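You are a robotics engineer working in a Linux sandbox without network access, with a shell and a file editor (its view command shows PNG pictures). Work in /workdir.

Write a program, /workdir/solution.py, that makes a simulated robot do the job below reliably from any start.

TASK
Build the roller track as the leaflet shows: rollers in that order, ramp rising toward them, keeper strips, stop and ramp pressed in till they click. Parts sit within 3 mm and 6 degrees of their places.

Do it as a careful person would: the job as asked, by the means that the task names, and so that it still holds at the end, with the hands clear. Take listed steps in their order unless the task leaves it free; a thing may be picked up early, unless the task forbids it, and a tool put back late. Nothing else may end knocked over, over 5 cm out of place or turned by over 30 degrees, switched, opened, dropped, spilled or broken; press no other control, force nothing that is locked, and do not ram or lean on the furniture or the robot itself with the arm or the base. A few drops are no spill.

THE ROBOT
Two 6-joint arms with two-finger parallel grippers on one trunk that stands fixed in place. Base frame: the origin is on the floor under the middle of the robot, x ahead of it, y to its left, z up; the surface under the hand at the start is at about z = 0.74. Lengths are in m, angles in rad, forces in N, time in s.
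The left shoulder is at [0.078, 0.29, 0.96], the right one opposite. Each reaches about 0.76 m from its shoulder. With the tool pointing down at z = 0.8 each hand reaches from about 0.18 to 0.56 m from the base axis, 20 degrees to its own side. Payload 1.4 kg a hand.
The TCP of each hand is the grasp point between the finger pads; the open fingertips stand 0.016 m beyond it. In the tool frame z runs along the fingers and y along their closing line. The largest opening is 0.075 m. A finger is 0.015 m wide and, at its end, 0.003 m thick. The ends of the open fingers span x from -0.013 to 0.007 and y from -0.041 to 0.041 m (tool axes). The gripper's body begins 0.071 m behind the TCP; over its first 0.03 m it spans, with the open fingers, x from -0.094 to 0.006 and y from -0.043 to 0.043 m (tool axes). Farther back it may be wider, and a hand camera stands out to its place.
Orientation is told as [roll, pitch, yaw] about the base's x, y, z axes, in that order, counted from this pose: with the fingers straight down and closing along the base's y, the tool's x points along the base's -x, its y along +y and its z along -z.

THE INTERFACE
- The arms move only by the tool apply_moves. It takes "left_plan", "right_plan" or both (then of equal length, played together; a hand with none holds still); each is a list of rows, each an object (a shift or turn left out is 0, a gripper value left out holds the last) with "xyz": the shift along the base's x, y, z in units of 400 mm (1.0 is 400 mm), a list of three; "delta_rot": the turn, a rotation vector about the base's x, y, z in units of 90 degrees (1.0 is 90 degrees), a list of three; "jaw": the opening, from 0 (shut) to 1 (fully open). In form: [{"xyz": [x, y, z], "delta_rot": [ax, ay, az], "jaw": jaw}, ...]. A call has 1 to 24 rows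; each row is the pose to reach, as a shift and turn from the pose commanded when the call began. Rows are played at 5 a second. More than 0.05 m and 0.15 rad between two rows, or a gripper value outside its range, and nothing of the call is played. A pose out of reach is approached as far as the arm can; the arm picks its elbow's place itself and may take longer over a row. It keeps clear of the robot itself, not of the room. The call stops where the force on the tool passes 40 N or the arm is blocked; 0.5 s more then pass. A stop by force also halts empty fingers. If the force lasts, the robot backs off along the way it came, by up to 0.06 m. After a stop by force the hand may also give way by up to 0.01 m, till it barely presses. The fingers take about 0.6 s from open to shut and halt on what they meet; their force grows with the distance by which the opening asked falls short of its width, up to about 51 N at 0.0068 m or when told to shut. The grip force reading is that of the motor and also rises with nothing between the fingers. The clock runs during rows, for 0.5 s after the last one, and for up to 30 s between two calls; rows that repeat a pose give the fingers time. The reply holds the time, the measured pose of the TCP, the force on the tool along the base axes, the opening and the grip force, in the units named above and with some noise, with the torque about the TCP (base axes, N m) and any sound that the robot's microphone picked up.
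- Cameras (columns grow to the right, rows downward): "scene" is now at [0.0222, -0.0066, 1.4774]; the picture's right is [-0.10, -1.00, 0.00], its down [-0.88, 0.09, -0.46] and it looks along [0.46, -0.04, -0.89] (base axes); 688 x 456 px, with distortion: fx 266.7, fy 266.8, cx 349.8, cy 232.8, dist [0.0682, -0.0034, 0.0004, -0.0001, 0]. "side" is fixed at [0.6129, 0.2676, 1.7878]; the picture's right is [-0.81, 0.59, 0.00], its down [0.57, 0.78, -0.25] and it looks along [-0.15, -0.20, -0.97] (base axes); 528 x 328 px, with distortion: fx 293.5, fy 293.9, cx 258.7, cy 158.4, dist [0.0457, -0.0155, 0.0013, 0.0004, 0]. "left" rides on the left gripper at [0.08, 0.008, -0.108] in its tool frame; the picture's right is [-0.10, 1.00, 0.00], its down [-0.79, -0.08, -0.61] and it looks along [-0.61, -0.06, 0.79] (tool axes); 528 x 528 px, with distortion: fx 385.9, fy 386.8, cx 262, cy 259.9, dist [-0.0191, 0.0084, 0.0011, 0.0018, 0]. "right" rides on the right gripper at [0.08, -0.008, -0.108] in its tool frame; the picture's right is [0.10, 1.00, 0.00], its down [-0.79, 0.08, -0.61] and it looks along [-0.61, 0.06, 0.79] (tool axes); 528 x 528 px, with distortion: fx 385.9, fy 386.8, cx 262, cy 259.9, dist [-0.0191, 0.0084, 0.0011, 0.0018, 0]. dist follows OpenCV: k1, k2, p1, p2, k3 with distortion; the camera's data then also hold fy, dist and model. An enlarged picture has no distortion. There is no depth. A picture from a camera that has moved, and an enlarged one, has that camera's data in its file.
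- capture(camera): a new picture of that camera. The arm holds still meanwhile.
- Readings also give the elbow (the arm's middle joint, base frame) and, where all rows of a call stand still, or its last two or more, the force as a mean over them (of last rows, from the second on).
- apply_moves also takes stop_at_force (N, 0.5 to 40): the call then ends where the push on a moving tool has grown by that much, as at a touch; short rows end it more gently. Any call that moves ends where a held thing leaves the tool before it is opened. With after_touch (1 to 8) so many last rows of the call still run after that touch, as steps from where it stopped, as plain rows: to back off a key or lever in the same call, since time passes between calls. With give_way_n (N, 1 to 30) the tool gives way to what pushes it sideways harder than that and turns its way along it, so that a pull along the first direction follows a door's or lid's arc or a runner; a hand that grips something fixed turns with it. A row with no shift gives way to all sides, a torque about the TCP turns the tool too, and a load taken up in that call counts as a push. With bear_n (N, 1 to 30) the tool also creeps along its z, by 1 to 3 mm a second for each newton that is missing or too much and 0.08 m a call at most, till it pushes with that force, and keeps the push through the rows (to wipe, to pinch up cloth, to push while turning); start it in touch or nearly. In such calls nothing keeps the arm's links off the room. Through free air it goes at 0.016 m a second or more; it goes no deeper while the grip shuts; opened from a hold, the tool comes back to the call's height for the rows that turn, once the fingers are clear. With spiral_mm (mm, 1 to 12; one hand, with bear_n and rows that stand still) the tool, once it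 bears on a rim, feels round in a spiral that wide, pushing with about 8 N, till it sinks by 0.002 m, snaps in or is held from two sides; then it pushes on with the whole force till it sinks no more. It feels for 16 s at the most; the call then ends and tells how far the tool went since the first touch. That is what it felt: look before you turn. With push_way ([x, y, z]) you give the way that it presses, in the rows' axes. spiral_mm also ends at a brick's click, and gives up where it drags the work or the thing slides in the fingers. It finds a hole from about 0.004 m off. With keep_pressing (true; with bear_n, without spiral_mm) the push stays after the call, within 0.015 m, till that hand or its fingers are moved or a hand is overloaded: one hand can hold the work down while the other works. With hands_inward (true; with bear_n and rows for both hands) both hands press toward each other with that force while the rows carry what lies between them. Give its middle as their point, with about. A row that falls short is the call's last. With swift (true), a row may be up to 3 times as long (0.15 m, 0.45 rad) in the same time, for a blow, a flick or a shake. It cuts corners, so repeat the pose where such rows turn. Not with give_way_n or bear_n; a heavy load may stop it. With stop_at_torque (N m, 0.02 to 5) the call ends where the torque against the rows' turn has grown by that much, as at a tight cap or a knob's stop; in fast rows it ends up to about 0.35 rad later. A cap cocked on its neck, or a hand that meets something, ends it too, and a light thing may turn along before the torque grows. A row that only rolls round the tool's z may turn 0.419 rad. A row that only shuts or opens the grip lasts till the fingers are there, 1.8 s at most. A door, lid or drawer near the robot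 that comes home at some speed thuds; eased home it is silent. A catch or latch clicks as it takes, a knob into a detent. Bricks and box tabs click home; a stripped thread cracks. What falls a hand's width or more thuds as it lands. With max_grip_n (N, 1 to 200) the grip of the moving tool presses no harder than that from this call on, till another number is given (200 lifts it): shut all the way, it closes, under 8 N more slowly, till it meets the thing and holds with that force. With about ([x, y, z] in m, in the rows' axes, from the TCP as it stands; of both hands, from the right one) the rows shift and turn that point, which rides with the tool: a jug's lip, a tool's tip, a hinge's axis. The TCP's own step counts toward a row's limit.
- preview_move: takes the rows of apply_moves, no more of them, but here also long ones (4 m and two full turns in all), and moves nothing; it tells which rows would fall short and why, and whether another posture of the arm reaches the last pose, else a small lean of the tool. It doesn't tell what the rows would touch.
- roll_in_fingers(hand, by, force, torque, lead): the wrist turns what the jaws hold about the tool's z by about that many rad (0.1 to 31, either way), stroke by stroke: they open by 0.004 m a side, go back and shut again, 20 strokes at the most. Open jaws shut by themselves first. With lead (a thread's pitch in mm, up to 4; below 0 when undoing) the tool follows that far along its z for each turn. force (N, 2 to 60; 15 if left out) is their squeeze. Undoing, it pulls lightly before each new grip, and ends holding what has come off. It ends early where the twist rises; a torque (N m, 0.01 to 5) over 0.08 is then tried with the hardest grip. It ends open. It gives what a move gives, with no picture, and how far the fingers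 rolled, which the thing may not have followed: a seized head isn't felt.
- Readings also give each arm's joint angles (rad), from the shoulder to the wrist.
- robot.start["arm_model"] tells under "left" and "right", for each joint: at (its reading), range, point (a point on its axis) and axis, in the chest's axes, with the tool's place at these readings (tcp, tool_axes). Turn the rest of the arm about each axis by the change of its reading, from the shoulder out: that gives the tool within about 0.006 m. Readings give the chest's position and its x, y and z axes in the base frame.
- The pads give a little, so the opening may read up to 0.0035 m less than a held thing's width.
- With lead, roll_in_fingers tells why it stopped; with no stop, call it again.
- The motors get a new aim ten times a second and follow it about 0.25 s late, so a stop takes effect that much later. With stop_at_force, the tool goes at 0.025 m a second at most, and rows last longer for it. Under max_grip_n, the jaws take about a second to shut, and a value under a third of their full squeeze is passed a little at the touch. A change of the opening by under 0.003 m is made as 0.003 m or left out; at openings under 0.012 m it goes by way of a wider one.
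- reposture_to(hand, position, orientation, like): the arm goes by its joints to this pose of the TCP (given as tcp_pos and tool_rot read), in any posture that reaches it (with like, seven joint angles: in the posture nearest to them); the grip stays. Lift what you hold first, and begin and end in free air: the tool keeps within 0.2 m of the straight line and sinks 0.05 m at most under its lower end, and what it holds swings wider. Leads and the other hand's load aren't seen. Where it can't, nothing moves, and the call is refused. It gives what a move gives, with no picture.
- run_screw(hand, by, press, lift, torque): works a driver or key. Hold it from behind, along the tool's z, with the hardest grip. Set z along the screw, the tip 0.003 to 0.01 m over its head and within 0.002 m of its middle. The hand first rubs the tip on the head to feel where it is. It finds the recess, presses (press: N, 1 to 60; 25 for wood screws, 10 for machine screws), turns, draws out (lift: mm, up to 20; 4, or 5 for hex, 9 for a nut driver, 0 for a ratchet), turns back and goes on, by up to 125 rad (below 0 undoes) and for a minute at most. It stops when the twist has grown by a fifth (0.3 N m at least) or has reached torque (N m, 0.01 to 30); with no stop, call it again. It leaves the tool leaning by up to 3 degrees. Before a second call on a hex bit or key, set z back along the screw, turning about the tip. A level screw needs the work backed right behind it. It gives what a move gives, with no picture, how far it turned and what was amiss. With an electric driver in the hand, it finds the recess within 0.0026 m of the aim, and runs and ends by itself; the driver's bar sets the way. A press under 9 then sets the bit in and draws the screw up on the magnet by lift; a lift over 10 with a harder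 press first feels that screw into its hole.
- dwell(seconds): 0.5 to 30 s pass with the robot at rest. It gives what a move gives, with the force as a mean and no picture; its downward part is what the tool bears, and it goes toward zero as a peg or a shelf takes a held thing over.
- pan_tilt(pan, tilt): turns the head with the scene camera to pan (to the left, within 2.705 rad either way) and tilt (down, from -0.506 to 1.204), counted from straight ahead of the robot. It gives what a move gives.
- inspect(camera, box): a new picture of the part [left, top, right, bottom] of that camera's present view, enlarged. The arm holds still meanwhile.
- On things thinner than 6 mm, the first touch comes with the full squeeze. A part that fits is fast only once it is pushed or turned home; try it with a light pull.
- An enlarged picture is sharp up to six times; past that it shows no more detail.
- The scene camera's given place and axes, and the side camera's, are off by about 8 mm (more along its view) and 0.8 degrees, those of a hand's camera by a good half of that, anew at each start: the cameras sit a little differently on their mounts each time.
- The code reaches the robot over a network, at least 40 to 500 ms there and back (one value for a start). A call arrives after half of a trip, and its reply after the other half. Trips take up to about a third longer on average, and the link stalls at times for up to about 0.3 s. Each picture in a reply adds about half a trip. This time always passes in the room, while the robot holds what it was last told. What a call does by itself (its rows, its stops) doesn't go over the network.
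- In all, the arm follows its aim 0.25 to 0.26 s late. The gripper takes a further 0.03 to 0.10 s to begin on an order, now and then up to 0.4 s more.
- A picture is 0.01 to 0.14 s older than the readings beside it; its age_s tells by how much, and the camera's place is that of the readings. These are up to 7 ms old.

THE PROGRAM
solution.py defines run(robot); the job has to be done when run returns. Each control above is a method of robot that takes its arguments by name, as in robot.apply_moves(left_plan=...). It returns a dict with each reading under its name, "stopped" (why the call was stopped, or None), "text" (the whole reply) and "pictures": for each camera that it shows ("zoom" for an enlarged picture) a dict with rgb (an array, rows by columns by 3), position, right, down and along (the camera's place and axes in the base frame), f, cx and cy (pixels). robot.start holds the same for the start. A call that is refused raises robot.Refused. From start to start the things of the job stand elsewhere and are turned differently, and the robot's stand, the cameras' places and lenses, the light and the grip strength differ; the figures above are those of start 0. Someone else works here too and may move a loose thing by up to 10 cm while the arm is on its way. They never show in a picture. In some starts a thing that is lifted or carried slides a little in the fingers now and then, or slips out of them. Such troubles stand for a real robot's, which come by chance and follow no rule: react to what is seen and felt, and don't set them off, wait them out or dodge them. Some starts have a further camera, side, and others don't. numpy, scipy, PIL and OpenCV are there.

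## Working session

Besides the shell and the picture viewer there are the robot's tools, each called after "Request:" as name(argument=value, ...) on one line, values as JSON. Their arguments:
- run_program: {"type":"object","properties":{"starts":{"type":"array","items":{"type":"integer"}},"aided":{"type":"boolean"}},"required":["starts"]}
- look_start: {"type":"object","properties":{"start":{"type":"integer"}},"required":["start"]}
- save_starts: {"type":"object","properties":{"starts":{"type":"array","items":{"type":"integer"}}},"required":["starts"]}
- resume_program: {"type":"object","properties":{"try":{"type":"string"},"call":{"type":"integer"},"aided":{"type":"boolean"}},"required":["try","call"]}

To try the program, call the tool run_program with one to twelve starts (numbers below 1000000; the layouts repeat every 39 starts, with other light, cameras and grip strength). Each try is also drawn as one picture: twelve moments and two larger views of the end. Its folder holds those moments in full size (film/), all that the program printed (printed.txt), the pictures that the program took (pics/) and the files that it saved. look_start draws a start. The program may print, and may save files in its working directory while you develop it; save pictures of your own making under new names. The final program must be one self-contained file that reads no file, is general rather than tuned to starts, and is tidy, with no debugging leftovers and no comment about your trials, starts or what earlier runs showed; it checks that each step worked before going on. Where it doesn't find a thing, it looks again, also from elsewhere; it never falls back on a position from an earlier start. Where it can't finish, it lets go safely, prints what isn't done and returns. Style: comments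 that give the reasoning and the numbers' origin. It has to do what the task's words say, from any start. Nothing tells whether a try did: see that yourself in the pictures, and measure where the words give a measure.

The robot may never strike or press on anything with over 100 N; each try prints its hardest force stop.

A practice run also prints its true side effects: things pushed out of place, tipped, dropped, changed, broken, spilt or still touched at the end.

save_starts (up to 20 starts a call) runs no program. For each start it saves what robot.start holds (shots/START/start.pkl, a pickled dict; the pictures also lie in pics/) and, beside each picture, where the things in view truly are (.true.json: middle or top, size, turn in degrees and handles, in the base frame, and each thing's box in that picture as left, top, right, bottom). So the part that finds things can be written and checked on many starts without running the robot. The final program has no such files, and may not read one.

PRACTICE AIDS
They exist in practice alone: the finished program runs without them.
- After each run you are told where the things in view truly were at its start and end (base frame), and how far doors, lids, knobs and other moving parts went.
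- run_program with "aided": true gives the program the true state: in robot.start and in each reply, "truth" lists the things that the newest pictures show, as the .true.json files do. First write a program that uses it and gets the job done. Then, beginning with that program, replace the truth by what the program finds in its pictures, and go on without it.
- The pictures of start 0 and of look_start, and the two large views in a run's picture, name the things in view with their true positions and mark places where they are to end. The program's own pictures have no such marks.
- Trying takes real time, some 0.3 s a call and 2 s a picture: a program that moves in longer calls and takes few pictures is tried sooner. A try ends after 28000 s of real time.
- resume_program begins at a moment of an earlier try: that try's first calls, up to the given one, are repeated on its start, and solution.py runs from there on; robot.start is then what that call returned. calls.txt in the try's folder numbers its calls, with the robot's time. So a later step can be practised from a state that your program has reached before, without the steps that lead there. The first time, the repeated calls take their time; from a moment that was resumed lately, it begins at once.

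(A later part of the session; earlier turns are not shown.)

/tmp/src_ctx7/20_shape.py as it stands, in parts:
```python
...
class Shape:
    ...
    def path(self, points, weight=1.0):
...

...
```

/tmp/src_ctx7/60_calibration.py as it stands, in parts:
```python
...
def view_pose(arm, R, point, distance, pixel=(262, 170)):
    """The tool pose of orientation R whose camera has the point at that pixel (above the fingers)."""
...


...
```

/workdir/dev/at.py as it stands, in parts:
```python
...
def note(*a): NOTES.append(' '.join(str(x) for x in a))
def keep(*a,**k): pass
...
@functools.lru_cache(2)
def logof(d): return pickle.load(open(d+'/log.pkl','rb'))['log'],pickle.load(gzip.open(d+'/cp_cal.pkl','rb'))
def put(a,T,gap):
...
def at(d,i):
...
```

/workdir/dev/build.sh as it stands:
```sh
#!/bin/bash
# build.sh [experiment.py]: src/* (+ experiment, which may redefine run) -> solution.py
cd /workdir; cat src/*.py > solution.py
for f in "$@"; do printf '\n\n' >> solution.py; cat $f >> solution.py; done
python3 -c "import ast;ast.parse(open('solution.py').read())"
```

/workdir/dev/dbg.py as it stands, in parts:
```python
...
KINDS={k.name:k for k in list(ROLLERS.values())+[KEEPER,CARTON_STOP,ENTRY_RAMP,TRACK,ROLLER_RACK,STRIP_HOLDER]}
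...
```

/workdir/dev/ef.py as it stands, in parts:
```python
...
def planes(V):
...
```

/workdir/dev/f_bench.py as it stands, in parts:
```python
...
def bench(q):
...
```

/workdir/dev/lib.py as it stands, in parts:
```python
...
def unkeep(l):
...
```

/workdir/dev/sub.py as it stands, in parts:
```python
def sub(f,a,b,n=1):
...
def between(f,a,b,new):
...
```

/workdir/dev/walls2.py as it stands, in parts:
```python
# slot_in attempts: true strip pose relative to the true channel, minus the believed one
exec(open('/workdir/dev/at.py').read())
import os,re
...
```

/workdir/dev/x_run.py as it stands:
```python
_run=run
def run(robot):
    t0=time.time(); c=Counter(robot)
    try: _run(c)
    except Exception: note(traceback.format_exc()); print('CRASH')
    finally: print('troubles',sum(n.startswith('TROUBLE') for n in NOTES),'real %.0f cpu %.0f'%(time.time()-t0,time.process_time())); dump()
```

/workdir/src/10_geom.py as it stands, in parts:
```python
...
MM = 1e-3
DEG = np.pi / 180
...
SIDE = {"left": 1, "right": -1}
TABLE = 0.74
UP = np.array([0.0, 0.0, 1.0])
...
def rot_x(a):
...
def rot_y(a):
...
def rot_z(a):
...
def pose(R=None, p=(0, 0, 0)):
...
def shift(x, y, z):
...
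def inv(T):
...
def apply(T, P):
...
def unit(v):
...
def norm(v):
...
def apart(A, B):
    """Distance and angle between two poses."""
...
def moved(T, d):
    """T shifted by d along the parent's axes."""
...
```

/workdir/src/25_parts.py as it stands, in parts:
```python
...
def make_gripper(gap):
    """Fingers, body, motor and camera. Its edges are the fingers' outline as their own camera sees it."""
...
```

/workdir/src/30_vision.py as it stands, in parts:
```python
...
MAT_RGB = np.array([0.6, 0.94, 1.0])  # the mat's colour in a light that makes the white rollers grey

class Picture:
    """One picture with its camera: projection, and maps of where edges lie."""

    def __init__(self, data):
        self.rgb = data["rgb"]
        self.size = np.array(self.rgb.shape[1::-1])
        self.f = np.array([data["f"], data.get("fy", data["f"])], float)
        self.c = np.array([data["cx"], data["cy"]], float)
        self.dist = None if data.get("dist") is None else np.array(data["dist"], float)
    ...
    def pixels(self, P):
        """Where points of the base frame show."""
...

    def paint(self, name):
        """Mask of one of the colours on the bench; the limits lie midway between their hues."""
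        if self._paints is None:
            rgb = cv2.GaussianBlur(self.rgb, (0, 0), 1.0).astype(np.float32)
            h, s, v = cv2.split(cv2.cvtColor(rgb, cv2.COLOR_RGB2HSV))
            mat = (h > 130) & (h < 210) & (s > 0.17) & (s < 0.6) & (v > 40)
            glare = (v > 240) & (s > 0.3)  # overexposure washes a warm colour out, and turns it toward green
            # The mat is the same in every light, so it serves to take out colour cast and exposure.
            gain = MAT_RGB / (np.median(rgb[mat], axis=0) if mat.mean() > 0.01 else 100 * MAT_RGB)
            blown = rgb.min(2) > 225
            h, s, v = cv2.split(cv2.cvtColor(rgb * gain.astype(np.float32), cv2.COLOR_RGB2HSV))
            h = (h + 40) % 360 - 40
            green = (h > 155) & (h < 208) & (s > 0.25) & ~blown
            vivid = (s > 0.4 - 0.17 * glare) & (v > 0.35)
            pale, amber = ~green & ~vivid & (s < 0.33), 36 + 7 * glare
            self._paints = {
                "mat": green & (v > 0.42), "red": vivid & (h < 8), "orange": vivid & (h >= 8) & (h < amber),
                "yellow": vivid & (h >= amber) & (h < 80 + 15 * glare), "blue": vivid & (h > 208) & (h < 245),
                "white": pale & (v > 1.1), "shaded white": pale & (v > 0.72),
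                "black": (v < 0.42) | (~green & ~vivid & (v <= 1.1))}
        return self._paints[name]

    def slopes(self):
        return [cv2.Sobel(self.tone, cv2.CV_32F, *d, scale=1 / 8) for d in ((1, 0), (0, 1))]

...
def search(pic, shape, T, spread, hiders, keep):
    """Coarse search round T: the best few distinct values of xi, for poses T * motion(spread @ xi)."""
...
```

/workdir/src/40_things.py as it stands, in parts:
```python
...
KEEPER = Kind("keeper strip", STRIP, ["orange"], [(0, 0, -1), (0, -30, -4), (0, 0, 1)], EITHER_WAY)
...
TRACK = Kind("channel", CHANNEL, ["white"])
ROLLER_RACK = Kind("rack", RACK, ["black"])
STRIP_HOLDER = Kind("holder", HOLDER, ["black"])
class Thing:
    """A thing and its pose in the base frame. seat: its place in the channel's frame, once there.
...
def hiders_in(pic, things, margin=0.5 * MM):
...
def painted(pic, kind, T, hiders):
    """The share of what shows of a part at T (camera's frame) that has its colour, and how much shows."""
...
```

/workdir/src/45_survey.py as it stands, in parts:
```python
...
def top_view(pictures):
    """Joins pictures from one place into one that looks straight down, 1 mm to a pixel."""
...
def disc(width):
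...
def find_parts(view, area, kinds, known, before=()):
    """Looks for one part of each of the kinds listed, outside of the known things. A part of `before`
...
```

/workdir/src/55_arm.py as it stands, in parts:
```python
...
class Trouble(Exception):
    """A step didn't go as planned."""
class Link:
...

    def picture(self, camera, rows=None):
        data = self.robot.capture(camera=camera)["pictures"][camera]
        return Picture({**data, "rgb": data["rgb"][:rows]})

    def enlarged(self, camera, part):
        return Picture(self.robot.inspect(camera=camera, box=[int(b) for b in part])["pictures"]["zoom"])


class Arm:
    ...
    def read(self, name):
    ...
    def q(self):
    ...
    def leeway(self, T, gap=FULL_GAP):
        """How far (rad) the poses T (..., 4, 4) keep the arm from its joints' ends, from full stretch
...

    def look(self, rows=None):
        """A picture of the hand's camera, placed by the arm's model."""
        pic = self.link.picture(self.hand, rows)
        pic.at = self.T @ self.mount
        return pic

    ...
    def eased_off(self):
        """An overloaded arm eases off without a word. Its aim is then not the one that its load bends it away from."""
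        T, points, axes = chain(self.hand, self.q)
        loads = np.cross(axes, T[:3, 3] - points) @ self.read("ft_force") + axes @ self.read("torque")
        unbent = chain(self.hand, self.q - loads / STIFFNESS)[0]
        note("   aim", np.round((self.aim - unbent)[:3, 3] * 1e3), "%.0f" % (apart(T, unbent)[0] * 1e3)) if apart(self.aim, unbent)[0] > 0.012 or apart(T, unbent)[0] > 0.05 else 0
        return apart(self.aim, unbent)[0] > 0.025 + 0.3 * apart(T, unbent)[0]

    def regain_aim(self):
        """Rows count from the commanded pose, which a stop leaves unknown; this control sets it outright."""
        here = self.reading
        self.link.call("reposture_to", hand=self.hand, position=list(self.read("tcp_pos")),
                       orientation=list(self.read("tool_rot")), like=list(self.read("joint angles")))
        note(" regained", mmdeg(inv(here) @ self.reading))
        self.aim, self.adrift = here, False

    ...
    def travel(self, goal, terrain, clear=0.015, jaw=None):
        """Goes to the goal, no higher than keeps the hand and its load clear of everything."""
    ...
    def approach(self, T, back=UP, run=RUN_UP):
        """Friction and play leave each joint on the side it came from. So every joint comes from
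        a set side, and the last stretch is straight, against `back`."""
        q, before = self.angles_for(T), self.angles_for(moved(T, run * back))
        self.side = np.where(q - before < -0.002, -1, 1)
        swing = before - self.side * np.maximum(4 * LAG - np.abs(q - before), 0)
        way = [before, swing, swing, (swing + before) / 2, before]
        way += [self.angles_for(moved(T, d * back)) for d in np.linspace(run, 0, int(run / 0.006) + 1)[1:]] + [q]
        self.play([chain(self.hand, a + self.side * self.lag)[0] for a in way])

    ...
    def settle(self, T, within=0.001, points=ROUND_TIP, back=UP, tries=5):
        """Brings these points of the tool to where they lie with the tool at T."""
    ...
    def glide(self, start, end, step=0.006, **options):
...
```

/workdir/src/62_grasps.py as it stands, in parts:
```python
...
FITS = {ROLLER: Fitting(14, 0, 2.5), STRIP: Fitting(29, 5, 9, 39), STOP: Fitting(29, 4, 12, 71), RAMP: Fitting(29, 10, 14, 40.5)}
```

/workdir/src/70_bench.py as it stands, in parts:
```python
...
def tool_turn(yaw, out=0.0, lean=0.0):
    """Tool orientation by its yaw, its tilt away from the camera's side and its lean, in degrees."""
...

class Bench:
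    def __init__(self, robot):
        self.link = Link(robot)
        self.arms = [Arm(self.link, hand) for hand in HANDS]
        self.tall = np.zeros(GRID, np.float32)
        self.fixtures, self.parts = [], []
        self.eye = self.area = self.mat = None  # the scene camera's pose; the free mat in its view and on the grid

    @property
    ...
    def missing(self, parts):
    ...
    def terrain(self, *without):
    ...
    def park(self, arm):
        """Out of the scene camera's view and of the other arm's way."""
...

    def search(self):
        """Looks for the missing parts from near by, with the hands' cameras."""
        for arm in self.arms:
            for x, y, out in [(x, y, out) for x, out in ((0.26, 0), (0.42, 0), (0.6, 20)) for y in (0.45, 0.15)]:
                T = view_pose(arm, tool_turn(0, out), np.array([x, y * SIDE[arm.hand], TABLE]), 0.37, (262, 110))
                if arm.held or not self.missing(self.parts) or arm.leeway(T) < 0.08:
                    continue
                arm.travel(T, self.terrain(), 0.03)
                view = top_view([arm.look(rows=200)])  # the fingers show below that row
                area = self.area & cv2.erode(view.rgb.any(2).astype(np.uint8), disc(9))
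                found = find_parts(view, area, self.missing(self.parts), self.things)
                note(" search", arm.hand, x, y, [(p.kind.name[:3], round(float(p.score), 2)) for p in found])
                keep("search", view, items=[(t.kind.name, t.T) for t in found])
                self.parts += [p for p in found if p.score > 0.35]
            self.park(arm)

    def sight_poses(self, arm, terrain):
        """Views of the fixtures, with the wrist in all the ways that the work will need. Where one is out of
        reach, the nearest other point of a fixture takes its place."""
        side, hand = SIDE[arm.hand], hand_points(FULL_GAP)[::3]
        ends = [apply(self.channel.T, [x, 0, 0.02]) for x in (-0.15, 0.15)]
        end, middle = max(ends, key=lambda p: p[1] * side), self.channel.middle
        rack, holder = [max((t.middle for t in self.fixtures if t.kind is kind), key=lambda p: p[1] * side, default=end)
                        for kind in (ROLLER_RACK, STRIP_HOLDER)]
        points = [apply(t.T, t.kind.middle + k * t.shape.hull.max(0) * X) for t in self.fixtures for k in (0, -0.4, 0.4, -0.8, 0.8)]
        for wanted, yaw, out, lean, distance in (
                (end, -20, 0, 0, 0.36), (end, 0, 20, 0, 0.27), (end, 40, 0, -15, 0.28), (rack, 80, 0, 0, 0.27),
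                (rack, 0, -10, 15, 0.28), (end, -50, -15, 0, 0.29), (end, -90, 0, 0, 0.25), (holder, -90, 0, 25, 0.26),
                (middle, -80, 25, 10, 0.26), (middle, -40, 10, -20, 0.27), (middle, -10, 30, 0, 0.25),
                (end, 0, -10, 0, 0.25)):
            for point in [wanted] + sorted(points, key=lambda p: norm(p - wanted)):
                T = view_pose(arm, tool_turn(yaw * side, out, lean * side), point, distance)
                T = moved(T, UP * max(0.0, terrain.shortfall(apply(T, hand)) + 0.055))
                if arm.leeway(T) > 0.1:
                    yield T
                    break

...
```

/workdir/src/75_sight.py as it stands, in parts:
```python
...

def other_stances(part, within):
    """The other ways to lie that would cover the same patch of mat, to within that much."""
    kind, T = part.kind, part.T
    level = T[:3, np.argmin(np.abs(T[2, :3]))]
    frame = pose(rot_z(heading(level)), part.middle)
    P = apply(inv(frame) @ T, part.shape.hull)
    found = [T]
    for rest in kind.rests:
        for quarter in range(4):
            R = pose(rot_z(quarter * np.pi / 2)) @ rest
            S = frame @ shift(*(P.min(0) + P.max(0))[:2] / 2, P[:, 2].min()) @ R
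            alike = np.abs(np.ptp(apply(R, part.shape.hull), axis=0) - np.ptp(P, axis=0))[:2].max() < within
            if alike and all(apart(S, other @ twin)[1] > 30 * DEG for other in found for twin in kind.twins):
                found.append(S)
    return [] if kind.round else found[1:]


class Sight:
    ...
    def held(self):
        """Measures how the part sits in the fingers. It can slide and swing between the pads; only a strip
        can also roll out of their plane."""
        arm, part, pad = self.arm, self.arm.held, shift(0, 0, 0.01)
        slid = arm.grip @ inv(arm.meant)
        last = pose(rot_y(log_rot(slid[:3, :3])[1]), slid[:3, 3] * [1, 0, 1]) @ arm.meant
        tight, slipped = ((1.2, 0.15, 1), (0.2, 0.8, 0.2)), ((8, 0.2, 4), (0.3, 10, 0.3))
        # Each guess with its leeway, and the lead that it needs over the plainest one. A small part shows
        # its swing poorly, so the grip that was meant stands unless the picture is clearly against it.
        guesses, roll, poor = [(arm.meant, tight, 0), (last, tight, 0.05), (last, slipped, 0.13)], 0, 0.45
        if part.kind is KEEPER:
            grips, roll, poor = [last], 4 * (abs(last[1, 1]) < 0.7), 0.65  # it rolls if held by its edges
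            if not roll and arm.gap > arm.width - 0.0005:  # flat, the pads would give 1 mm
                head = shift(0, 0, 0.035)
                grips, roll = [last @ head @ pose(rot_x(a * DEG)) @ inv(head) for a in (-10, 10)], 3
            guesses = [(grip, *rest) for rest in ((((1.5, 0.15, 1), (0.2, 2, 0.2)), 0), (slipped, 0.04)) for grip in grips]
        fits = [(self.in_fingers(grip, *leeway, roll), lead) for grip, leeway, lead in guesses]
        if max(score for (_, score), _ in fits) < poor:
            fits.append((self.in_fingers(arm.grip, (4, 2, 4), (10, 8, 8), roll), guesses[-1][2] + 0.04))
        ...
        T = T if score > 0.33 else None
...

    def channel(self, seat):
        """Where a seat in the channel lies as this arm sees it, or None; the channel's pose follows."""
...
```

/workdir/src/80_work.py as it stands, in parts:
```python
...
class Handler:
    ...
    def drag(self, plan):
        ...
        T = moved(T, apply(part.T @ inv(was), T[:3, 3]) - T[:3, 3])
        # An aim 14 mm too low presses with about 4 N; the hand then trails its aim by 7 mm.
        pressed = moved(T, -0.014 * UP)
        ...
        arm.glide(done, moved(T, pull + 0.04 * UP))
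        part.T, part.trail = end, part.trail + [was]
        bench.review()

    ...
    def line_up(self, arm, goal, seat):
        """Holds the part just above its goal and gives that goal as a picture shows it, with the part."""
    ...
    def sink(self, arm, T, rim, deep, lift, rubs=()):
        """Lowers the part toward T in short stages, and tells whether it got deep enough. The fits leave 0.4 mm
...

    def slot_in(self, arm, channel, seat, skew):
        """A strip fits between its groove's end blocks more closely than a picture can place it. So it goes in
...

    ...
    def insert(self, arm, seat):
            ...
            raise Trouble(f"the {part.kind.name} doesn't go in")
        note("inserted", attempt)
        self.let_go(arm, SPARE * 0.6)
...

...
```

View /tmp/m.png

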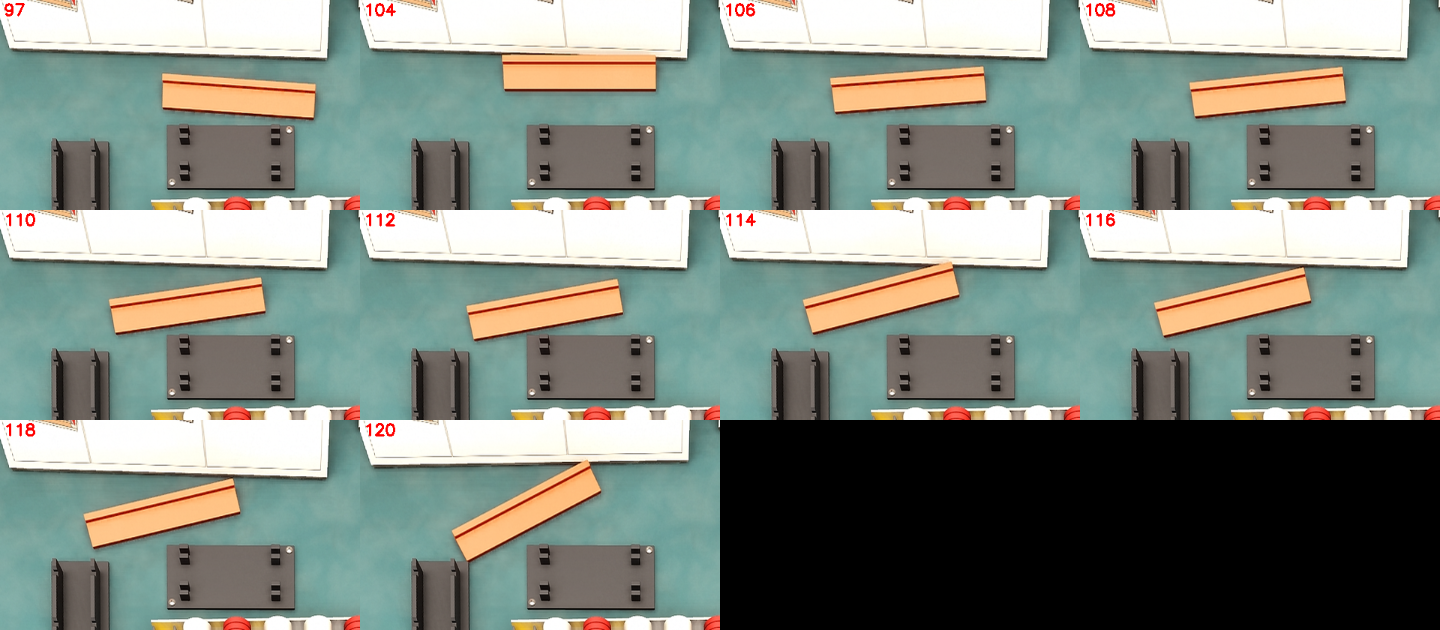

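```bash
cd /workdir; cp -r src dev/old/src_ctx11; cat src/50_terrain.py | sed -n 1,95p; cat src/60_calibration.py; cat dev/sub.py
```

```text
# ---------------------------------------------------------------- room to move

GRID = (round(np.ptp(VIEW_X) / MM), round(np.ptp(VIEW_Y) / MM))  # rows and columns, 1 mm each
MARGINS = np.array([0, 1, 2, 3, 5, 8]) * MM
TALL = 0.3  # the cards' and the folding rule's height


def cell(P):
    """Row and column of the height maps for points of the base frame."""
    return tuple(np.clip(((limits[1] - P[..., k]) / MM + 0.5).astype(np.int32), 0, GRID[k] - 1)
                 for k, limits in enumerate((VIEW_X, VIEW_Y)))


def raise_to(heights, shape, T):
    """Raises a height map to the top of a shape."""
    for V, E in zip(shape.corners, shape.planes):
        V, N = apply(T, V), E[:, :3] @ T[:3, :3].T
        d = E[:, 3] - N @ T[:3, 3]
        rows, cols = cell(V)
        r0, c0 = rows.min(), cols.min()
        patch = heights[r0:rows.max() + 1, c0:cols.max() + 1]
        corners = np.c_[cols - c0, rows - r0].astype(np.int32)
        r, c = np.nonzero(cv2.fillConvexPoly(np.zeros(patch.shape, np.uint8), cv2.convexHull(corners), 1))
        xy = np.c_[VIEW_X[1] - (r + r0) * MM, VIEW_Y[1] - (c + c0) * MM]
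        roof = N[:, 2] > 0.2
        top = np.min(-(xy @ N[roof, :2].T + d[roof]) / N[roof, 2], axis=1, initial=V[:, 2].max())
        patch[r, c] = np.maximum(patch[r, c], top)
    return heights


def on_grid(view, image):
    """An image that goes with a view from above, laid on the grid of the height maps."""
    u = np.array([[0, 0], [800, 0], [0, 800], [800, 800]], np.float32)
    cells = (np.array([VIEW_Y[1], VIEW_X[1]]) - view.ground(u, TABLE)[:, 1::-1]) / MM
    warp = cv2.getPerspectiveTransform(u, cells.astype(np.float32))
    return cv2.warpPerspective(image.astype(np.float32), warp, GRID[::-1], flags=cv2.INTER_NEAREST)


def tall_things(view, area, cards, things):
    """Height map of the cards, which lean back, and of whatever else stands on the far half of the mat."""
    paper = np.zeros_like(area)
    for card in cards:
        cv2.fillConvexPoly(paper, card, 1)
    other = cv2.morphologyEx((area & ~view.paint("mat") & ~cover(view, things, 8)).astype(np.uint8),
                             cv2.MORPH_OPEN, disc(7))
    other[round((VIEW_X[1] - 0.45) / MM):] = 0
    heights = np.maximum(other * TALL, np.minimum(4 * MM * cv2.distanceTransform(paper, cv2.DIST_L2, 3), TALL))
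    heights = on_grid(view, heights)
    return np.where(heights > 0, heights + TABLE, 0).astype(np.float32)


class Terrain:
    """Heights of what is on the mat, grown by each of the MARGINS. A hand that is clear of a
    height map is clear of it on the whole way straight down, too."""

    def __init__(self, tall, things):
        heights = tall.copy()
        for t in things:
            raise_to(heights, t.shape, t.T)
        self.maps = np.empty(GRID + MARGINS.shape, np.float32)
        for k, margin in enumerate(MARGINS.tolist()):
            self.maps[..., k] = cv2.dilate(heights, disc(2 * round(margin / MM) + 1)) + 0.6 * margin

    def room(self, P):
        """How many of the MARGINS each point keeps."""
        return (P[..., 2:] > self.maps[cell(P)]).sum(-1)

    def shortfall(self, P):
        """How far points must rise to be clear of the mat and of things, by the widest margin."""
        return float(np.max(np.maximum(self.maps[cell(P) + (-1,)], TABLE) - P[..., 2]))


def split_gripper():
    """The +y finger, from its pad's plane, and the hand without its fingers."""
    shut = make_gripper(0.0)
    rest, finger = Shape(), Shape()
    for V in shut.corners:
        (finger if V[:, 1].min() >= 0 else rest if V[:, 1].max() > 0 else Shape()).solid(V / MM)
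    return finger.done(), rest.done()


ONE_FINGER, PALM = split_gripper()
FINE, ROUGH, BODY_POINTS = ONE_FINGER.skin(0.002), ONE_FINGER.skin(0.006), PALM.skin(0.012)
FINGER_POINTS = np.vstack([FINE[FINE[:, 2] > 0.004], ROUGH[ROUGH[:, 2] <= 0.004]])  # dense near the tip


def finger_points(gap):
    one = FINGER_POINTS + np.multiply.outer(np.asarray(gap) / 2, [0, 1, 0])[..., None, :]
    return np.concatenate([one, one * [1, -1, 1]], -2)


def hand_points(gap):
    return np.vstack([finger_points(gap), BODY_POINTS])


# ---------------------------------------------------------------- where the hands truly are

def compound(things):
    """Several things as one shape, in the base frame."""
    s = Shape()
    for t in things:
        E, R = t.shape.edges, t.T[:3, :3]
        s.edges += list(np.c_[apply(t.T, E[:, :3]), apply(t.T, E[:, 3:6]), E[:, 6:9] @ R.T, E[:, 9:12] @ R.T, E[:, 12:]])
        for V in t.shape.corners:
            s.solid(apply(t.T, V) / MM)
    return s.done()


def root(covariance):
    """A spread (standard motions as columns) with this covariance."""
    return np.linalg.cholesky(covariance + 1e-12 * np.eye(len(covariance)))


def own_hand(arm):
    """The gripper as a hider in its own camera's pictures."""
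    fingers = make_gripper(arm.gap)
    del fingers.planes[-1]  # the camera itself
    return fingers, inv(arm.mount), 1.5 * MM


def view_pose(arm, R, point, distance, pixel=(262, 170)):
    """The tool pose of orientation R whose camera has the point at that pixel (above the fingers)."""
    ray = unit([(pixel[0] - 262) / 386, (pixel[1] - 260) / 386, 1])
    return pose(R, point - R @ apply(arm.mount, ray * distance))


class Calibration:
    """The readings are off by up to 25 mm and 7 degrees. This fits each arm's faults, and small
    corrections to the fixtures' places, to what the hand cameras see of the fixtures."""

    def __init__(self, arms, fixtures):
        self.arms, self.fixtures = arms, fixtures
        self.first = [t.T for t in fixtures]
        self.sights = []  # arm, joint angles, fixture's index (None: the fingers), fit
        self.prior = np.r_[ARM_DOUBT, ARM_DOUBT, [0.001, 0.001, 0.2 * DEG] * len(fixtures)]
        self.x = np.zeros(len(self.prior))

    def solve(self):
        n = len(ARM_DOUBT)
        for _ in range(4):
            H, g = np.diag(self.prior ** -2), -self.x / self.prior ** 2
            for arm, q, k, fit in self.sights:
                J, own = np.zeros((6, len(self.x))), slice(n * self.arms.index(arm), n * (self.arms.index(arm) + 1))
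                back = adjoint(inv(fit.T))
                noise = np.linalg.inv(fit.info + np.eye(6) / 0.05 ** 2)
                if k is None:
                    expected = inv(arm.mount)
                    J[:, own][:, 18:] = -back
                else:
                    camera, faults, joints = arm.camera_slopes(q)
                    expected = inv(camera) @ self.fixtures[k].T
                    J[:, own] = -back @ faults
                    J[[0, 1, 5], 2 * n + 3 * k + np.arange(3)] = 1
                    joints = back @ joints * 0.001  # each joint's play
                    noise += joints @ joints.T + np.diag([0.2 * MM] * 3 + [0.001] * 3) ** 2
                miss, W = log_pose(inv(expected) @ fit.T), np.linalg.inv(noise)
                W /= 1 + miss @ W @ miss / 40 * (len(self.sights) > 12)  # a wrong fit counts for little
                H, g = H + J.T @ W @ J, g + J.T @ W @ miss
            self.x += np.linalg.solve(H, g)
            for i, arm in enumerate(self.arms):
                arm.fault = self.x[n * i:n * i + n].copy()
                arm.doubt = np.linalg.inv(H)[n * i:n * i + n, n * i:n * i + n]
            for t, T, (x, y, yaw) in zip(self.fixtures, self.first, self.x[2 * n:].reshape(-1, 3)):
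                t.T = T @ pose(rot_z(yaw), (x, y, 0))

    def see_fingers(self, arm):
        spread = adjoint(arm.mount) @ root(arm.doubt[18:, 18:] + np.diag([0.0005] * 3 + [0.002] * 3) ** 2)
        fit = fit_shape(arm.look(), own_hand(arm)[0], inv(arm.mount), spread)
        note(arm.hand, "fingers %.2f" % fit.share)
        if fit.share > 0.5:
            self.sights.append((arm, None, None, fit))
            self.solve()

    def see_fixtures(self, arm, parts):
        """Finds the whole bench in a picture, then each fixture on its own. Gives the number found."""
        pic, q, hand, count = arm.look(), arm.q, own_hand(arm), len(self.sights)
        camera, faults, joints = arm.camera_slopes(q)
        doubt = faults @ arm.doubt @ faults.T + joints @ joints.T * 0.002 ** 2
        shape = compound(self.fixtures + [t for t in parts if t.kind.round])
        bench = fit_shape(pic, shape, inv(camera), adjoint(camera) @ root(doubt), [hand], 6)
        pic.at = inv(bench.T)
        keep("cal", pic, arm, items=[(t.kind.name, t.T) for t in self.fixtures])
        for k, t in enumerate(self.fixtures if bench.share > 0.42 else ()):
            hiders = [hand] + hiders_in(pic, [u for u in self.fixtures + parts if u is not t], 1.5 * MM)
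            fit = fit_shape(pic, t.shape, bench.T @ t.T, np.diag([0.0015] * 3 + [0.5 * DEG] * 3), hiders)
            if fit.share > 0.55 and fit.seen > 500:
                self.sights.append((arm, q, k, fit))
        note(" cal %.2f" % bench.share, [(k, round(float(f.share), 2)) for _, _, k, f in self.sights[count:]], mmdeg(inv(camera) @ pic.at))
        self.solve()
        return len(self.sights) - count
def sub(f,a,b,n=1):
    f=f if f.startswith('/') else __import__('glob').glob('/workdir/src/'+f+'*')[0] if f[0].isdigit() else '/workdir/'+f
    s=open(f).read(); assert a in s,(f,a); open(f,'w').write(s.replace(a,b) if n==0 else s.replace(a,b,n))
def between(f,a,b,new):
    f=__import__('glob').glob('/workdir/src/'+f+'*')[0]
    s=open(f).read(); i=s.index(a); j=s.index(b,i) if b else len(s); open(f,'w').write(s[:i]+new+s[j:])
```

```bash
cd /workdir; cat > /tmp/e.py <<'E'
exec(open('/workdir/dev/sub.py').read())
between('30','            h, s, v = cv2.split(cv2.cvtColor(rgb, cv2.COLOR_RGB2HSV))','        return self._paints[name]','''            raw, s, v = hsv(rgb)
            mat = (raw > 130) & (raw < 210) & (s > 0.17) & (s < 0.6) & (v > 40)
            # The mat is the same in every light, so it serves to take out colour cast and exposure.
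            gain = MAT_RGB / (np.median(rgb[mat], axis=0) if mat.mean() > 0.01 else 100 * MAT_RGB)
            # That fails where glare clips the red; there a warm colour is one that outdoes the light's own cast.
            glare = (v > 240) & (raw < 85) & (s > max(0.24, 1.04 - gain.min() / gain.max()))
            h, s, v = hsv(rgb * gain.astype(np.float32))
            h = np.where(glare, raw - 5, h)
            green = (h > 155) & (h < 208) & (s > 0.25) & (rgb.min(2) < 225)
            vivid = (s > 0.4) & (v > 0.35) | glare
            pale = ~green & ~vivid & (s < 0.33)
            self._paints = {
                "mat": green & (v > 0.42), "red": vivid & (h < 8), "orange": vivid & (h >= 8) & (h < 36),
                "yellow": vivid & (h >= 36) & (h < 80), "blue": vivid & (h > 208) & (h < 245),
                "white": pale & (v > 1.1), "shaded white": pale & (v > 0.72),
                "black": (v < 0.42) | (~green & ~vivid & (v <= 1.1))}
''')
sub('30','''class Picture:''','''def hsv(rgb):
    """Hue (degrees, from -40 on so that red stays in one piece), saturation and value."""
    h, s, v = cv2.split(cv2.cvtColor(rgb, cv2.COLOR_RGB2HSV))
    return (h + 40) % 360 - 40, s, v


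class Picture:''')
sub('55','''        """An overloaded arm eases off without a word. Its aim is then not the one that its load bends it away from."""''',
'''        """An overloaded arm eases off without a word. Neither its pose nor its load then fits the aim."""''')
between('55','        note("   aim"','\n    def regain_aim','''        return min(apart(self.aim, T)[0], apart(self.aim, unbent)[0]) > 0.025 + 0.3 * apart(T, unbent)[0]
''')
sub('55','''        self.side = np.where(q - before < -0.002, -1, 1)
''','''        side = np.where(q - before < -0.002, -1, 1)
        self.side, self.runs = side, self.runs * (side == self.side).all()
''')
between('55','    def picture(self, camera, rows=None):','    def enlarged','''    def picture(self, camera):
        return Picture(self.robot.capture(camera=camera)["pictures"][camera])

''')
sub('55','def look(self, rows=None):','def look(self):')
sub('55','self.link.picture(self.hand, rows)','self.link.picture(self.hand)')
between('70','    def search(self):','    def sight_poses','''    def search(self):
        """Looks for the missing parts from near by, with the hands' cameras."""
        for arm in self.arms:
            for (x, out), y in product(((0.24, 0), (0.4, 12), (0.58, 24)), (0.45, 0.15)):
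                T = view_pose(arm, tool_turn(0, out), np.array([x, y * SIDE[arm.hand], TABLE]), 0.36, (262, 110))
                if arm.held or not self.missing(self.parts) or arm.leeway(T) < 0.08:
                    continue
                arm.travel(T, self.terrain(), 0.03, jaw=0.0)
                view = top_view([arm.look()])
                # The shut fingers hide a wedge of the picture, and the gripper's body all behind them.
                wedge = view.pixels(apply(arm.T, [(0.01, 0, 0.03), (0.01, 0.035, -0.055), (0.01, -0.035, -0.055)]))
                shown = cv2.fillConvexPoly(view.rgb.any(2).astype(np.uint8), np.round(wedge).astype(np.int32), 0)
                found = find_parts(view, self.area & cv2.erode(shown, disc(9)), self.missing(self.parts), self.things)
                note(" search", arm.hand, x, y, [(p.kind.name[:3], round(float(p.score), 2)) for p in found])
                keep("search", view, items=[(t.kind.name, t.T) for t in found])
                self.parts += [p for p in found if p.score > 0.35]
            self.park(arm)

''')
E
python3 /tmp/e.py
cat > dev/t_paint2.py <<'E'
# painted share of known parts, old classes against new
exec(open('/workdir/dev/at.py').read())
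import os,re
s=open('/workdir/dev/old/src_ctx11/30_vision.py').read(); i=s.index('    def paint('); j=s.index('    def slopes')
exec('class Old(Picture):\n'+s[i:j])
R={}
for d in sys.argv[1:]:
    if not os.path.exists(d+'/log.pkl'): continue
    L=pickle.load(open(d+'/log.pkl','rb'))['log']
    for i,l in enumerate(L):
        if l['tag'] not in('view','loose','sits') or l['tag']=='view' and i%3: continue
        p=unkeep(l); o=unkeep(l); o.__class__=Old
        its=[Thing(KINDS[n],T) for n,T in l['items']]
        allt=its if l['tag']=='view' else its+[Thing(KINDS[n],T) for n,T in l['state']['fixtures']]
        for t in its:
            if t.kind in(TRACK,ROLLER_RACK,STRIP_HOLDER): continue
            hid=hiders_in(p,[u for u in allt if u is not t and norm(u.middle-t.middle)<.25])
            if l['tag']!='view': g=make_gripper(l['gap']); del g.planes[-1]; hid.append((g,inv(l['mount']),0))
            a,b=[painted(q,t.kind,inv(p.at)@t.T,hid) for q in(o,p)]
            if a[1]>.3: R.setdefault((t.kind.name,l['tag']=='view'),[]).append((a[0],b[0],d[-11:],i))
for k,v in sorted(R.items()):
    A=np.array([x[:2] for x in v]); w=sorted(v,key=lambda x:x[1]-x[0])[:2]; lo=sorted(v,key=lambda x:x[1])[:2]
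    f=lambda w:[(round(a,2),round(b,2),d,i) for a,b,d,i in w]
    print(k,len(v),'old',np.percentile(A[:,0],[2,50]).round(2),'new',np.percentile(A[:,1],[2,50]).round(2),'worse',f(w),'lowest',f(lo))
E
time python3 dev/t_paint2.py runs/040_start{34,38,7,21,23,9} runs/035_start{11,15} runs/039_start{27,28,29}
```

```text
('blue roller', False) 68 old [0.46 0.86] new [0.46 0.86] worse [(0.77, 0.77, '040_start34', 26), (0.76, 0.76, '040_start34', 29)] lowest [(0.46, 0.46, '035_start11', 47), (0.46, 0.46, '035_start11', 39)]
('blue roller', True) 70 old [0.7  0.97] new [0.7  0.97] worse [(0.87, 0.87, '040_start34', 0), (0.99, 0.99, '040_start34', 45)] lowest [(0.7, 0.7, '035_start11', 36), (0.7, 0.7, '035_start11', 42)]
('keeper strip', False) 120 old [0.66 0.94] new [0.73 0.95] worse [(0.95, 0.95, '040_start34', 77), (0.97, 0.97, '040_start34', 103)] lowest [(0.48, 0.48, '/040_start9', 98), (0.62, 0.62, '040_start38', 98)]
('keeper strip', True) 263 old [0.8  0.93] new [0.8  0.93] worse [(0.9, 0.9, '040_start34', 0), (0.91, 0.91, '040_start34', 0)] lowest [(0.69, 0.69, '040_start38', 99), (0.73, 0.73, '040_start38', 99)]
('ramp', False) 22 old [0.91 0.99] new [0.91 0.99] worse [(1.0, 1.0, '040_start38', 124), (0.97, 0.97, '040_start38', 126)] lowest [(0.9, 0.9, '039_start29', 120), (0.92, 0.92, '039_start27', 107)]
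('ramp', True) 70 old [0.94 0.97] new [0.94 0.97] worse [(1.0, 1.0, '040_start34', 0), (1.0, 1.0, '040_start34', 45)] lowest [(0.86, 0.86, '040_start21', 108), (0.94, 0.94, '035_start11', 48)]
('red roller', False) 53 old [0.44 0.84] new [0.44 0.84] worse [(0.72, 0.72, '040_start34', 30), (0.44, 0.44, '040_start34', 33)] lowest [(0.43, 0.43, '040_start34', 34), (0.44, 0.44, '040_start34', 33)]
('red roller', True) 140 old [0.83 0.94] new [0.83 0.94] worse [(0.83, 0.83, '040_start34', 0), (0.82, 0.82, '040_start34', 0)] lowest [(0.81, 0.81, '/040_start7', 0), (0.82, 0.82, '040_start34', 0)]
('stop', False) 22 old [0.91 0.96] new [0.91 0.96] worse [(0.96, 0.96, '040_start38', 112), (0.96, 0.96, '040_start38', 116)] lowest [(0.91, 0.91, '/040_start7', 128), (0.92, 0.92, '039_start28', 104)]
('stop', True) 69 old [0.81 0.95] new [0.9  0.95] worse [(0.95, 0.95, '040_start38', 0), (0.95, 0.95, '040_start38', 42)] lowest [(0.81, 0.82, '039_start27', 0), (0.9, 0.9, '040_start38', 123)]
('white roller', False) 106 old [0.62 0.83] new [0.62 0.83] worse [(0.75, 0.75, '040_start34', 46), (0.68, 0.68, '040_start34', 49)] lowest [(0.59, 0.59, '/040_start9', 43), (0.6, 0.6, '039_start29', 50)]
('white roller', True) 350 old [0.8  0.99] new [0.8  0.99] worse [(0.9, 0.9, '040_start34', 0), (0.92, 0.92, '040_start34', 0)] lowest [(0.79, 0.79, '040_start38', 0), (0.79, 0.79, '040_start34', 0)]
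real	1m0.627s
user	0m58.352s
sys	0m2.099s
```

```bash
cd /workdir; cat > /tmp/e.py <<'E'
exec(open('/workdir/dev/sub.py').read())
sub('30','''            vivid = (s > 0.4) & (v > 0.35) | glare
''','''            vivid = (s > 0.4) & (v > 0.35) | (s > 0.28) & (v > 1.3) & (h < 80) | glare  # gloss makes paint paler
''')
E
python3 /tmp/e.py; python3 dev/t_paint2.py runs/040_start{34,38,7,21,23,9} runs/035_start{11,15} runs/039_start{27,28,29} | grep -E 'white|strip|stop' | cut -c1-170
cat > /tmp/a.py <<'E'
exec(open('/workdir/dev/at.py').read())
b,l=at('runs/040_start34',123); v=unkeep(l)
print([(p.kind.name,np.round(p.middle,3),p.score) for p in find_parts(v,b.area,[KEEPER],[Thing(KINDS[n],T) for n,T in l['items']])])
for arm in b.arms:
    for (x, out), y in product(((0.24, 0), (0.4, 12), (0.58, 24)), (0.45, 0.15)):
        T = view_pose(arm, tool_turn(0, out), np.array([x, y * SIDE[arm.hand], TABLE]), 0.36, (262, 110)); print(np.round(T[:3,3],2),np.round(arm.leeway(T),2))
E
python3 /tmp/a.py
```

```text
('keeper strip', False) 120 old [0.66 0.94] new [0.77 0.95] worse [(0.95, 0.95, '040_start34', 77), (0.97, 0.97, '040_start34', 103)] lowest [(0.48, 0.69, '/040_start9', 
('keeper strip', True) 263 old [0.8  0.93] new [0.81 0.94] worse [(0.9, 0.9, '040_start34', 0), (0.91, 0.91, '040_start34', 0)] lowest [(0.69, 0.7, '040_start38', 99), (0
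('stop', False) 22 old [0.91 0.96] new [0.92 0.96] worse [(0.96, 0.96, '040_start38', 112), (0.96, 0.96, '040_start38', 116)] lowest [(0.92, 0.92, '039_start28', 104), (0
('stop', True) 69 old [0.81 0.95] new [0.91 0.97] worse [(1.0, 1.0, '040_start21', 0), (1.0, 1.0, '040_start21', 42)] lowest [(0.81, 0.83, '039_start27', 0), (0.9, 0.9, '
('white roller', False) 106 old [0.62 0.83] new [0.62 0.83] worse [(0.75, 0.75, '040_start34', 46), (0.68, 0.68, '040_start34', 49)] lowest [(0.59, 0.59, '/040_start9', 4
('white roller', True) 350 old [0.8  0.99] new [0.8  0.98] worse [(0.99, 0.98, '040_start21', 120), (0.91, 0.9, '039_start28', 105)] lowest [(0.79, 0.79, '040_start38', 0
[('keeper strip', array([ 0.387, -0.028,  0.745]), np.float64(0.6300560295449474))]
[0.22 0.45 0.97] 0.25
[0.22 0.15 0.97] 0.25
[0.33 0.45 0.96] 0.46
[0.33 0.15 0.96] 0.47
[0.46 0.45 0.95] 0.72
[0.46 0.15 0.95] 0.73
[ 0.21 -0.45  0.98] 0.21
[ 0.21 -0.15  0.98] 0.21
[ 0.32 -0.45  0.97] 0.43
[ 0.32 -0.15  0.97] 0.43
[ 0.46 -0.45  0.95] 0.69
[ 0.46 -0.15  0.95] 0.69
```

```bash
cd /workdir; cat > /tmp/e.py <<'E'
exec(open('/workdir/dev/sub.py').read())
between('70','                view = top_view([arm.look()])','                note(" search"','''                view = top_view([without_fingers(arm.look(), arm.T)])
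                area = self.area & cv2.erode(view.rgb.any(2).astype(np.uint8), disc(9))
                found = find_parts(view, area, self.missing(self.parts), self.things)
''')
sub('70','''class Bench:''','''def without_fingers(pic, tool):
    """Blanks the wedge of a hand's picture that the shut fingers hide, and the gripper's body below it."""
    wedge = np.round(pic.pixels(apply(tool, np.array([(10, 0, 35), (10, 32, -50), (10, -32, -50)]) * MM))).astype(np.int32)
    pic.rgb = cv2.fillConvexPoly(pic.rgb.copy(), wedge, (0, 0, 0))
    pic.rgb[wedge[1:, 1].min():] = 0
    return pic


class Bench:''')
between('80','        # An aim 14 mm too low presses','        part.T, part.trail = end','''        pressed = moved(T, -0.014 * UP)  # that presses with about 4 N
        arm.glide(above, pressed)
        # The hand trails its aim by 7 to 20 mm, so the aim goes on until the readings show the whole pull.
        start, aim, more = arm.T, pressed, norm(pull) + 0.007
        for _ in range(3):
            aim, before = moved(aim, more * unit(pull)), aim
            arm.glide(before, aim, 0.004)
            more = min(norm(pull) + 0.002 - (arm.T - start)[:3, 3] @ unit(pull), 0.012)
            note("   pulled", np.round((arm.T - start)[:3, 3] * 1e3), arm.read("ft_force"))
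            if more < 0.004:
                break
        arm.glide(aim, moved(T, pull + 0.04 * UP))
''')
between('80','    def slot_in(','        note("inserted", attempt)','''    def slot_in(self, arm, channel, seat, skew, roll):
        """A strip fits between its groove's end blocks more closely than a picture can place it. So it goes in
        slanting, inner end first: down along the wall's outside, then on against the middle block, then level.
        At first its upper end is swung out by `skew` degrees, so that it is the lower one that finds the wall.
        Its web is swung inward under its head by `roll` degrees.
        Gives 0 if it went in, 1 if it landed outside of the groove, and -1 if on the wall."""
        along, out = np.sign(seat[:2, 3])
        held = pose(rot_x(-out * roll * DEG), HEAD) @ shift(*-HEAD) @ pose(seat[:3, :3]) @ inv(arm.grip)

        def at(back, beside, high, slant=5, skew=0):
            """The tool's pose with the strip that far off its seat (mm, degrees). While it slants,
            it also leans out a little, so that it meets the wall with its lower edge."""
            R = rot_z(along * out * skew * DEG) @ rot_y(-along * slant * DEG) @ rot_x(-out * 0.4 * slant * DEG)
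            off = np.array([along * back, out * (beside + 100 * skew * DEG), high]) * MM
            return channel @ pose(R, seat[:3, 3] + off) @ held

        def off_by(T):
            return (arm.T - T)[:3, 3] @ channel[:3, :3] * [along, out, 1] / MM

        # The lower end passes the wall's top 4 mm outside of it, and lies against it before it meets the lip.
        top, leaning, low = [at(10, beside, high, 5, skew) for beside, high in ((8.5, 51), (-2.5, 20), (-2.5, 11))]
        arm.settle(top, 0.002, apply(arm.grip, arm.held.shape.hull), unit((top - leaning)[:3, 3]), 3)
        arm.glide(top, leaning)
        note("   wall", np.round(off_by(leaning), 1), arm.read("ft_force"))
        if off_by(leaning)[2] > 5 or norm(off_by(leaning)) > 15:
            note("   low", np.round(off_by(low), 1), arm.read("ft_force"))
            arm.glide(arm.T, top)
            return -1
        arm.glide(leaning, low, 0.003)
        note("   low", np.round(off_by(low), 1), arm.read("ft_force"))
        if off_by(low)[2] > 5 or abs(off_by(low)[1]) > 7:  # on the lip, or outside of it
            arm.glide(arm.T, top)
            return 1
        for back in range(5, -16, -4):
            low, was = at(back, -1, 11), low
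            arm.glide(was, low, 0.002)
            note("   slide", back, np.round(off_by(low), 1), arm.read("ft_force"))
            # The block shows as a lag, which friction alone can bring to 7 mm for a moment.
            if off_by(low)[0] > (4.5 if back < 0 else 9):
                break
        end = back + off_by(low)[0]
        down = at(end - 3, -1, -1, 0)
        arm.glide(low, down, 0.003)
        note("   level", np.round(off_by(down), 1), arm.read("ft_force"))
        arm.glide(down, at(end, 0, 2, 0))
        return 0

    def insert(self, arm, seat):
        part, fit = arm.held, FITS[arm.held.shape]
        aim, roll = moved(seat, fit.drop * UP), 0
        # The camera tells least how a long part points and rolls, and how far off a small one is. So these are varied.
        for attempt, (skew, nearer) in enumerate(((1, 0), (1.6, 1.7), (0.3, -1.7), (1, 3.2), (2.2, -3.2), (-1, 0))):
            goal, lift = self.line_up(arm, self.bench.channel.T @ aim, aim)
            if part.kind is KEEPER:
                missed = self.slot_in(arm, goal @ inv(aim), seat, skew, roll)
                roll = np.clip(roll + 4 * missed, -12, 12)
            else:
                T = goal @ inv(arm.grip)
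                T = moved(T, nearer * MM * unit(np.cross(UP, T[:3, 1])))
                missed = not self.sink(arm, T, fit.rim - fit.drop, fit.deep - fit.drop, lift, (0.0015, 0.003))
            if not missed:
                break
        else:
            raise Trouble(f"the {part.kind.name} doesn't go in")
''')
sub('75','''                head = shift(0, 0, 0.035)
                grips, roll = [last @ head @ pose(rot_x(a * DEG)) @ inv(head) for a in (-10, 10)], 3''','''                grips, roll = [last @ pose(rot_x(a * DEG), HEAD) @ shift(*-HEAD) for a in (-10, 10)], 3''')
sub('75','''def other_stances(''','''HEAD = 0.035 * UP  # a strip rolls round this point of its head between the fingertips


def other_stances(''')
E
python3 /tmp/e.py; grep -n 'def pose\|def rot_x\|def shift\|def moved\|def blend' -A4 src/10_geom.py | head -40
cat > /tmp/a.py <<'E'
exec(open('/workdir/dev/at.py').read())
for out in (1,-1): print(out,apply(pose(rot_x(-out * 5 * DEG), HEAD) @ shift(*-HEAD),[[0,0,0],[0,0,.038]])*1e3, apply(pose(rot_x(-out*2*DEG)),[0,0,.038])*1e3)
b,l=at('runs/040_start34',107); p=unkeep(l); q=without_fingers(p,b.arms[0].T); v=top_view([q])
b,l=at('runs/040_start34',134); p=unkeep(l); q2=without_fingers(p,b.arms[1].T)
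cv2.imwrite('/tmp/m.png',np.hstack([q.rgb,q2.rgb,cv2.resize(v.rgb,(1004,528))])[::2,::2,::-1])
E
python3 /tmp/a.py
```

```text
27:def rot_x(a):
28-    return rot([a, 0, 0])
29-
30-
31-def rot_y(a):
--
43:def pose(R=None, p=(0, 0, 0)):
44-    T = np.eye(4)
45-    if R is not None:
46-        T[:3, :3] = R
47-    T[:3, 3] = p
--
51:def shift(x, y, z):
52-    return pose(None, (x, y, z))
53-
54-
55-def inv(T):
--
100:def blend(A, B, t):
101-    turn = log_rot(B[:3, :3] @ A[:3, :3].T)
102-    return pose(rot(turn * t) @ A[:3, :3], A[:3, 3] + (B[:3, 3] - A[:3, 3]) * t)
103-
104-
105:def moved(T, d):
106-    """T shifted by d along the parent's axes."""
107-    return shift(*d) @ T
108-
109-
1 [[ 0.     -3.0505  0.1332]
 [ 0.      0.2615 37.9886]] [ 0.      1.3262 37.9769]
-1 [[ 0.      3.0505  0.1332]
 [ 0.     -0.2615 37.9886]] [ 0.     -1.3262 37.9769]
```

View /tmp/m.png

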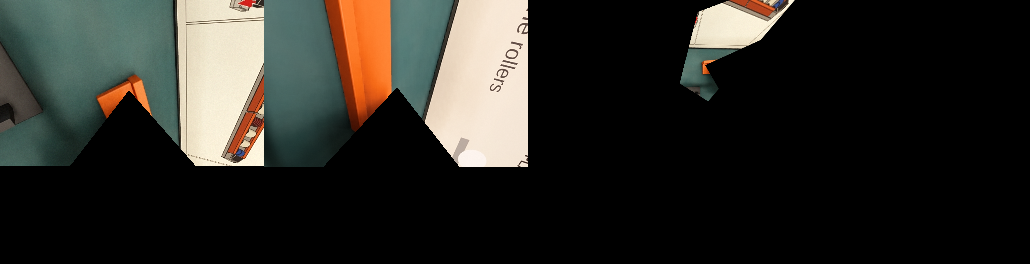

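```bash
cd /workdir; dev/build.sh dev/dbg.py dev/x_run.py; python3 -c "
import ast;ast.parse(open('solution.py').read())"
```

```text
(no output)
```

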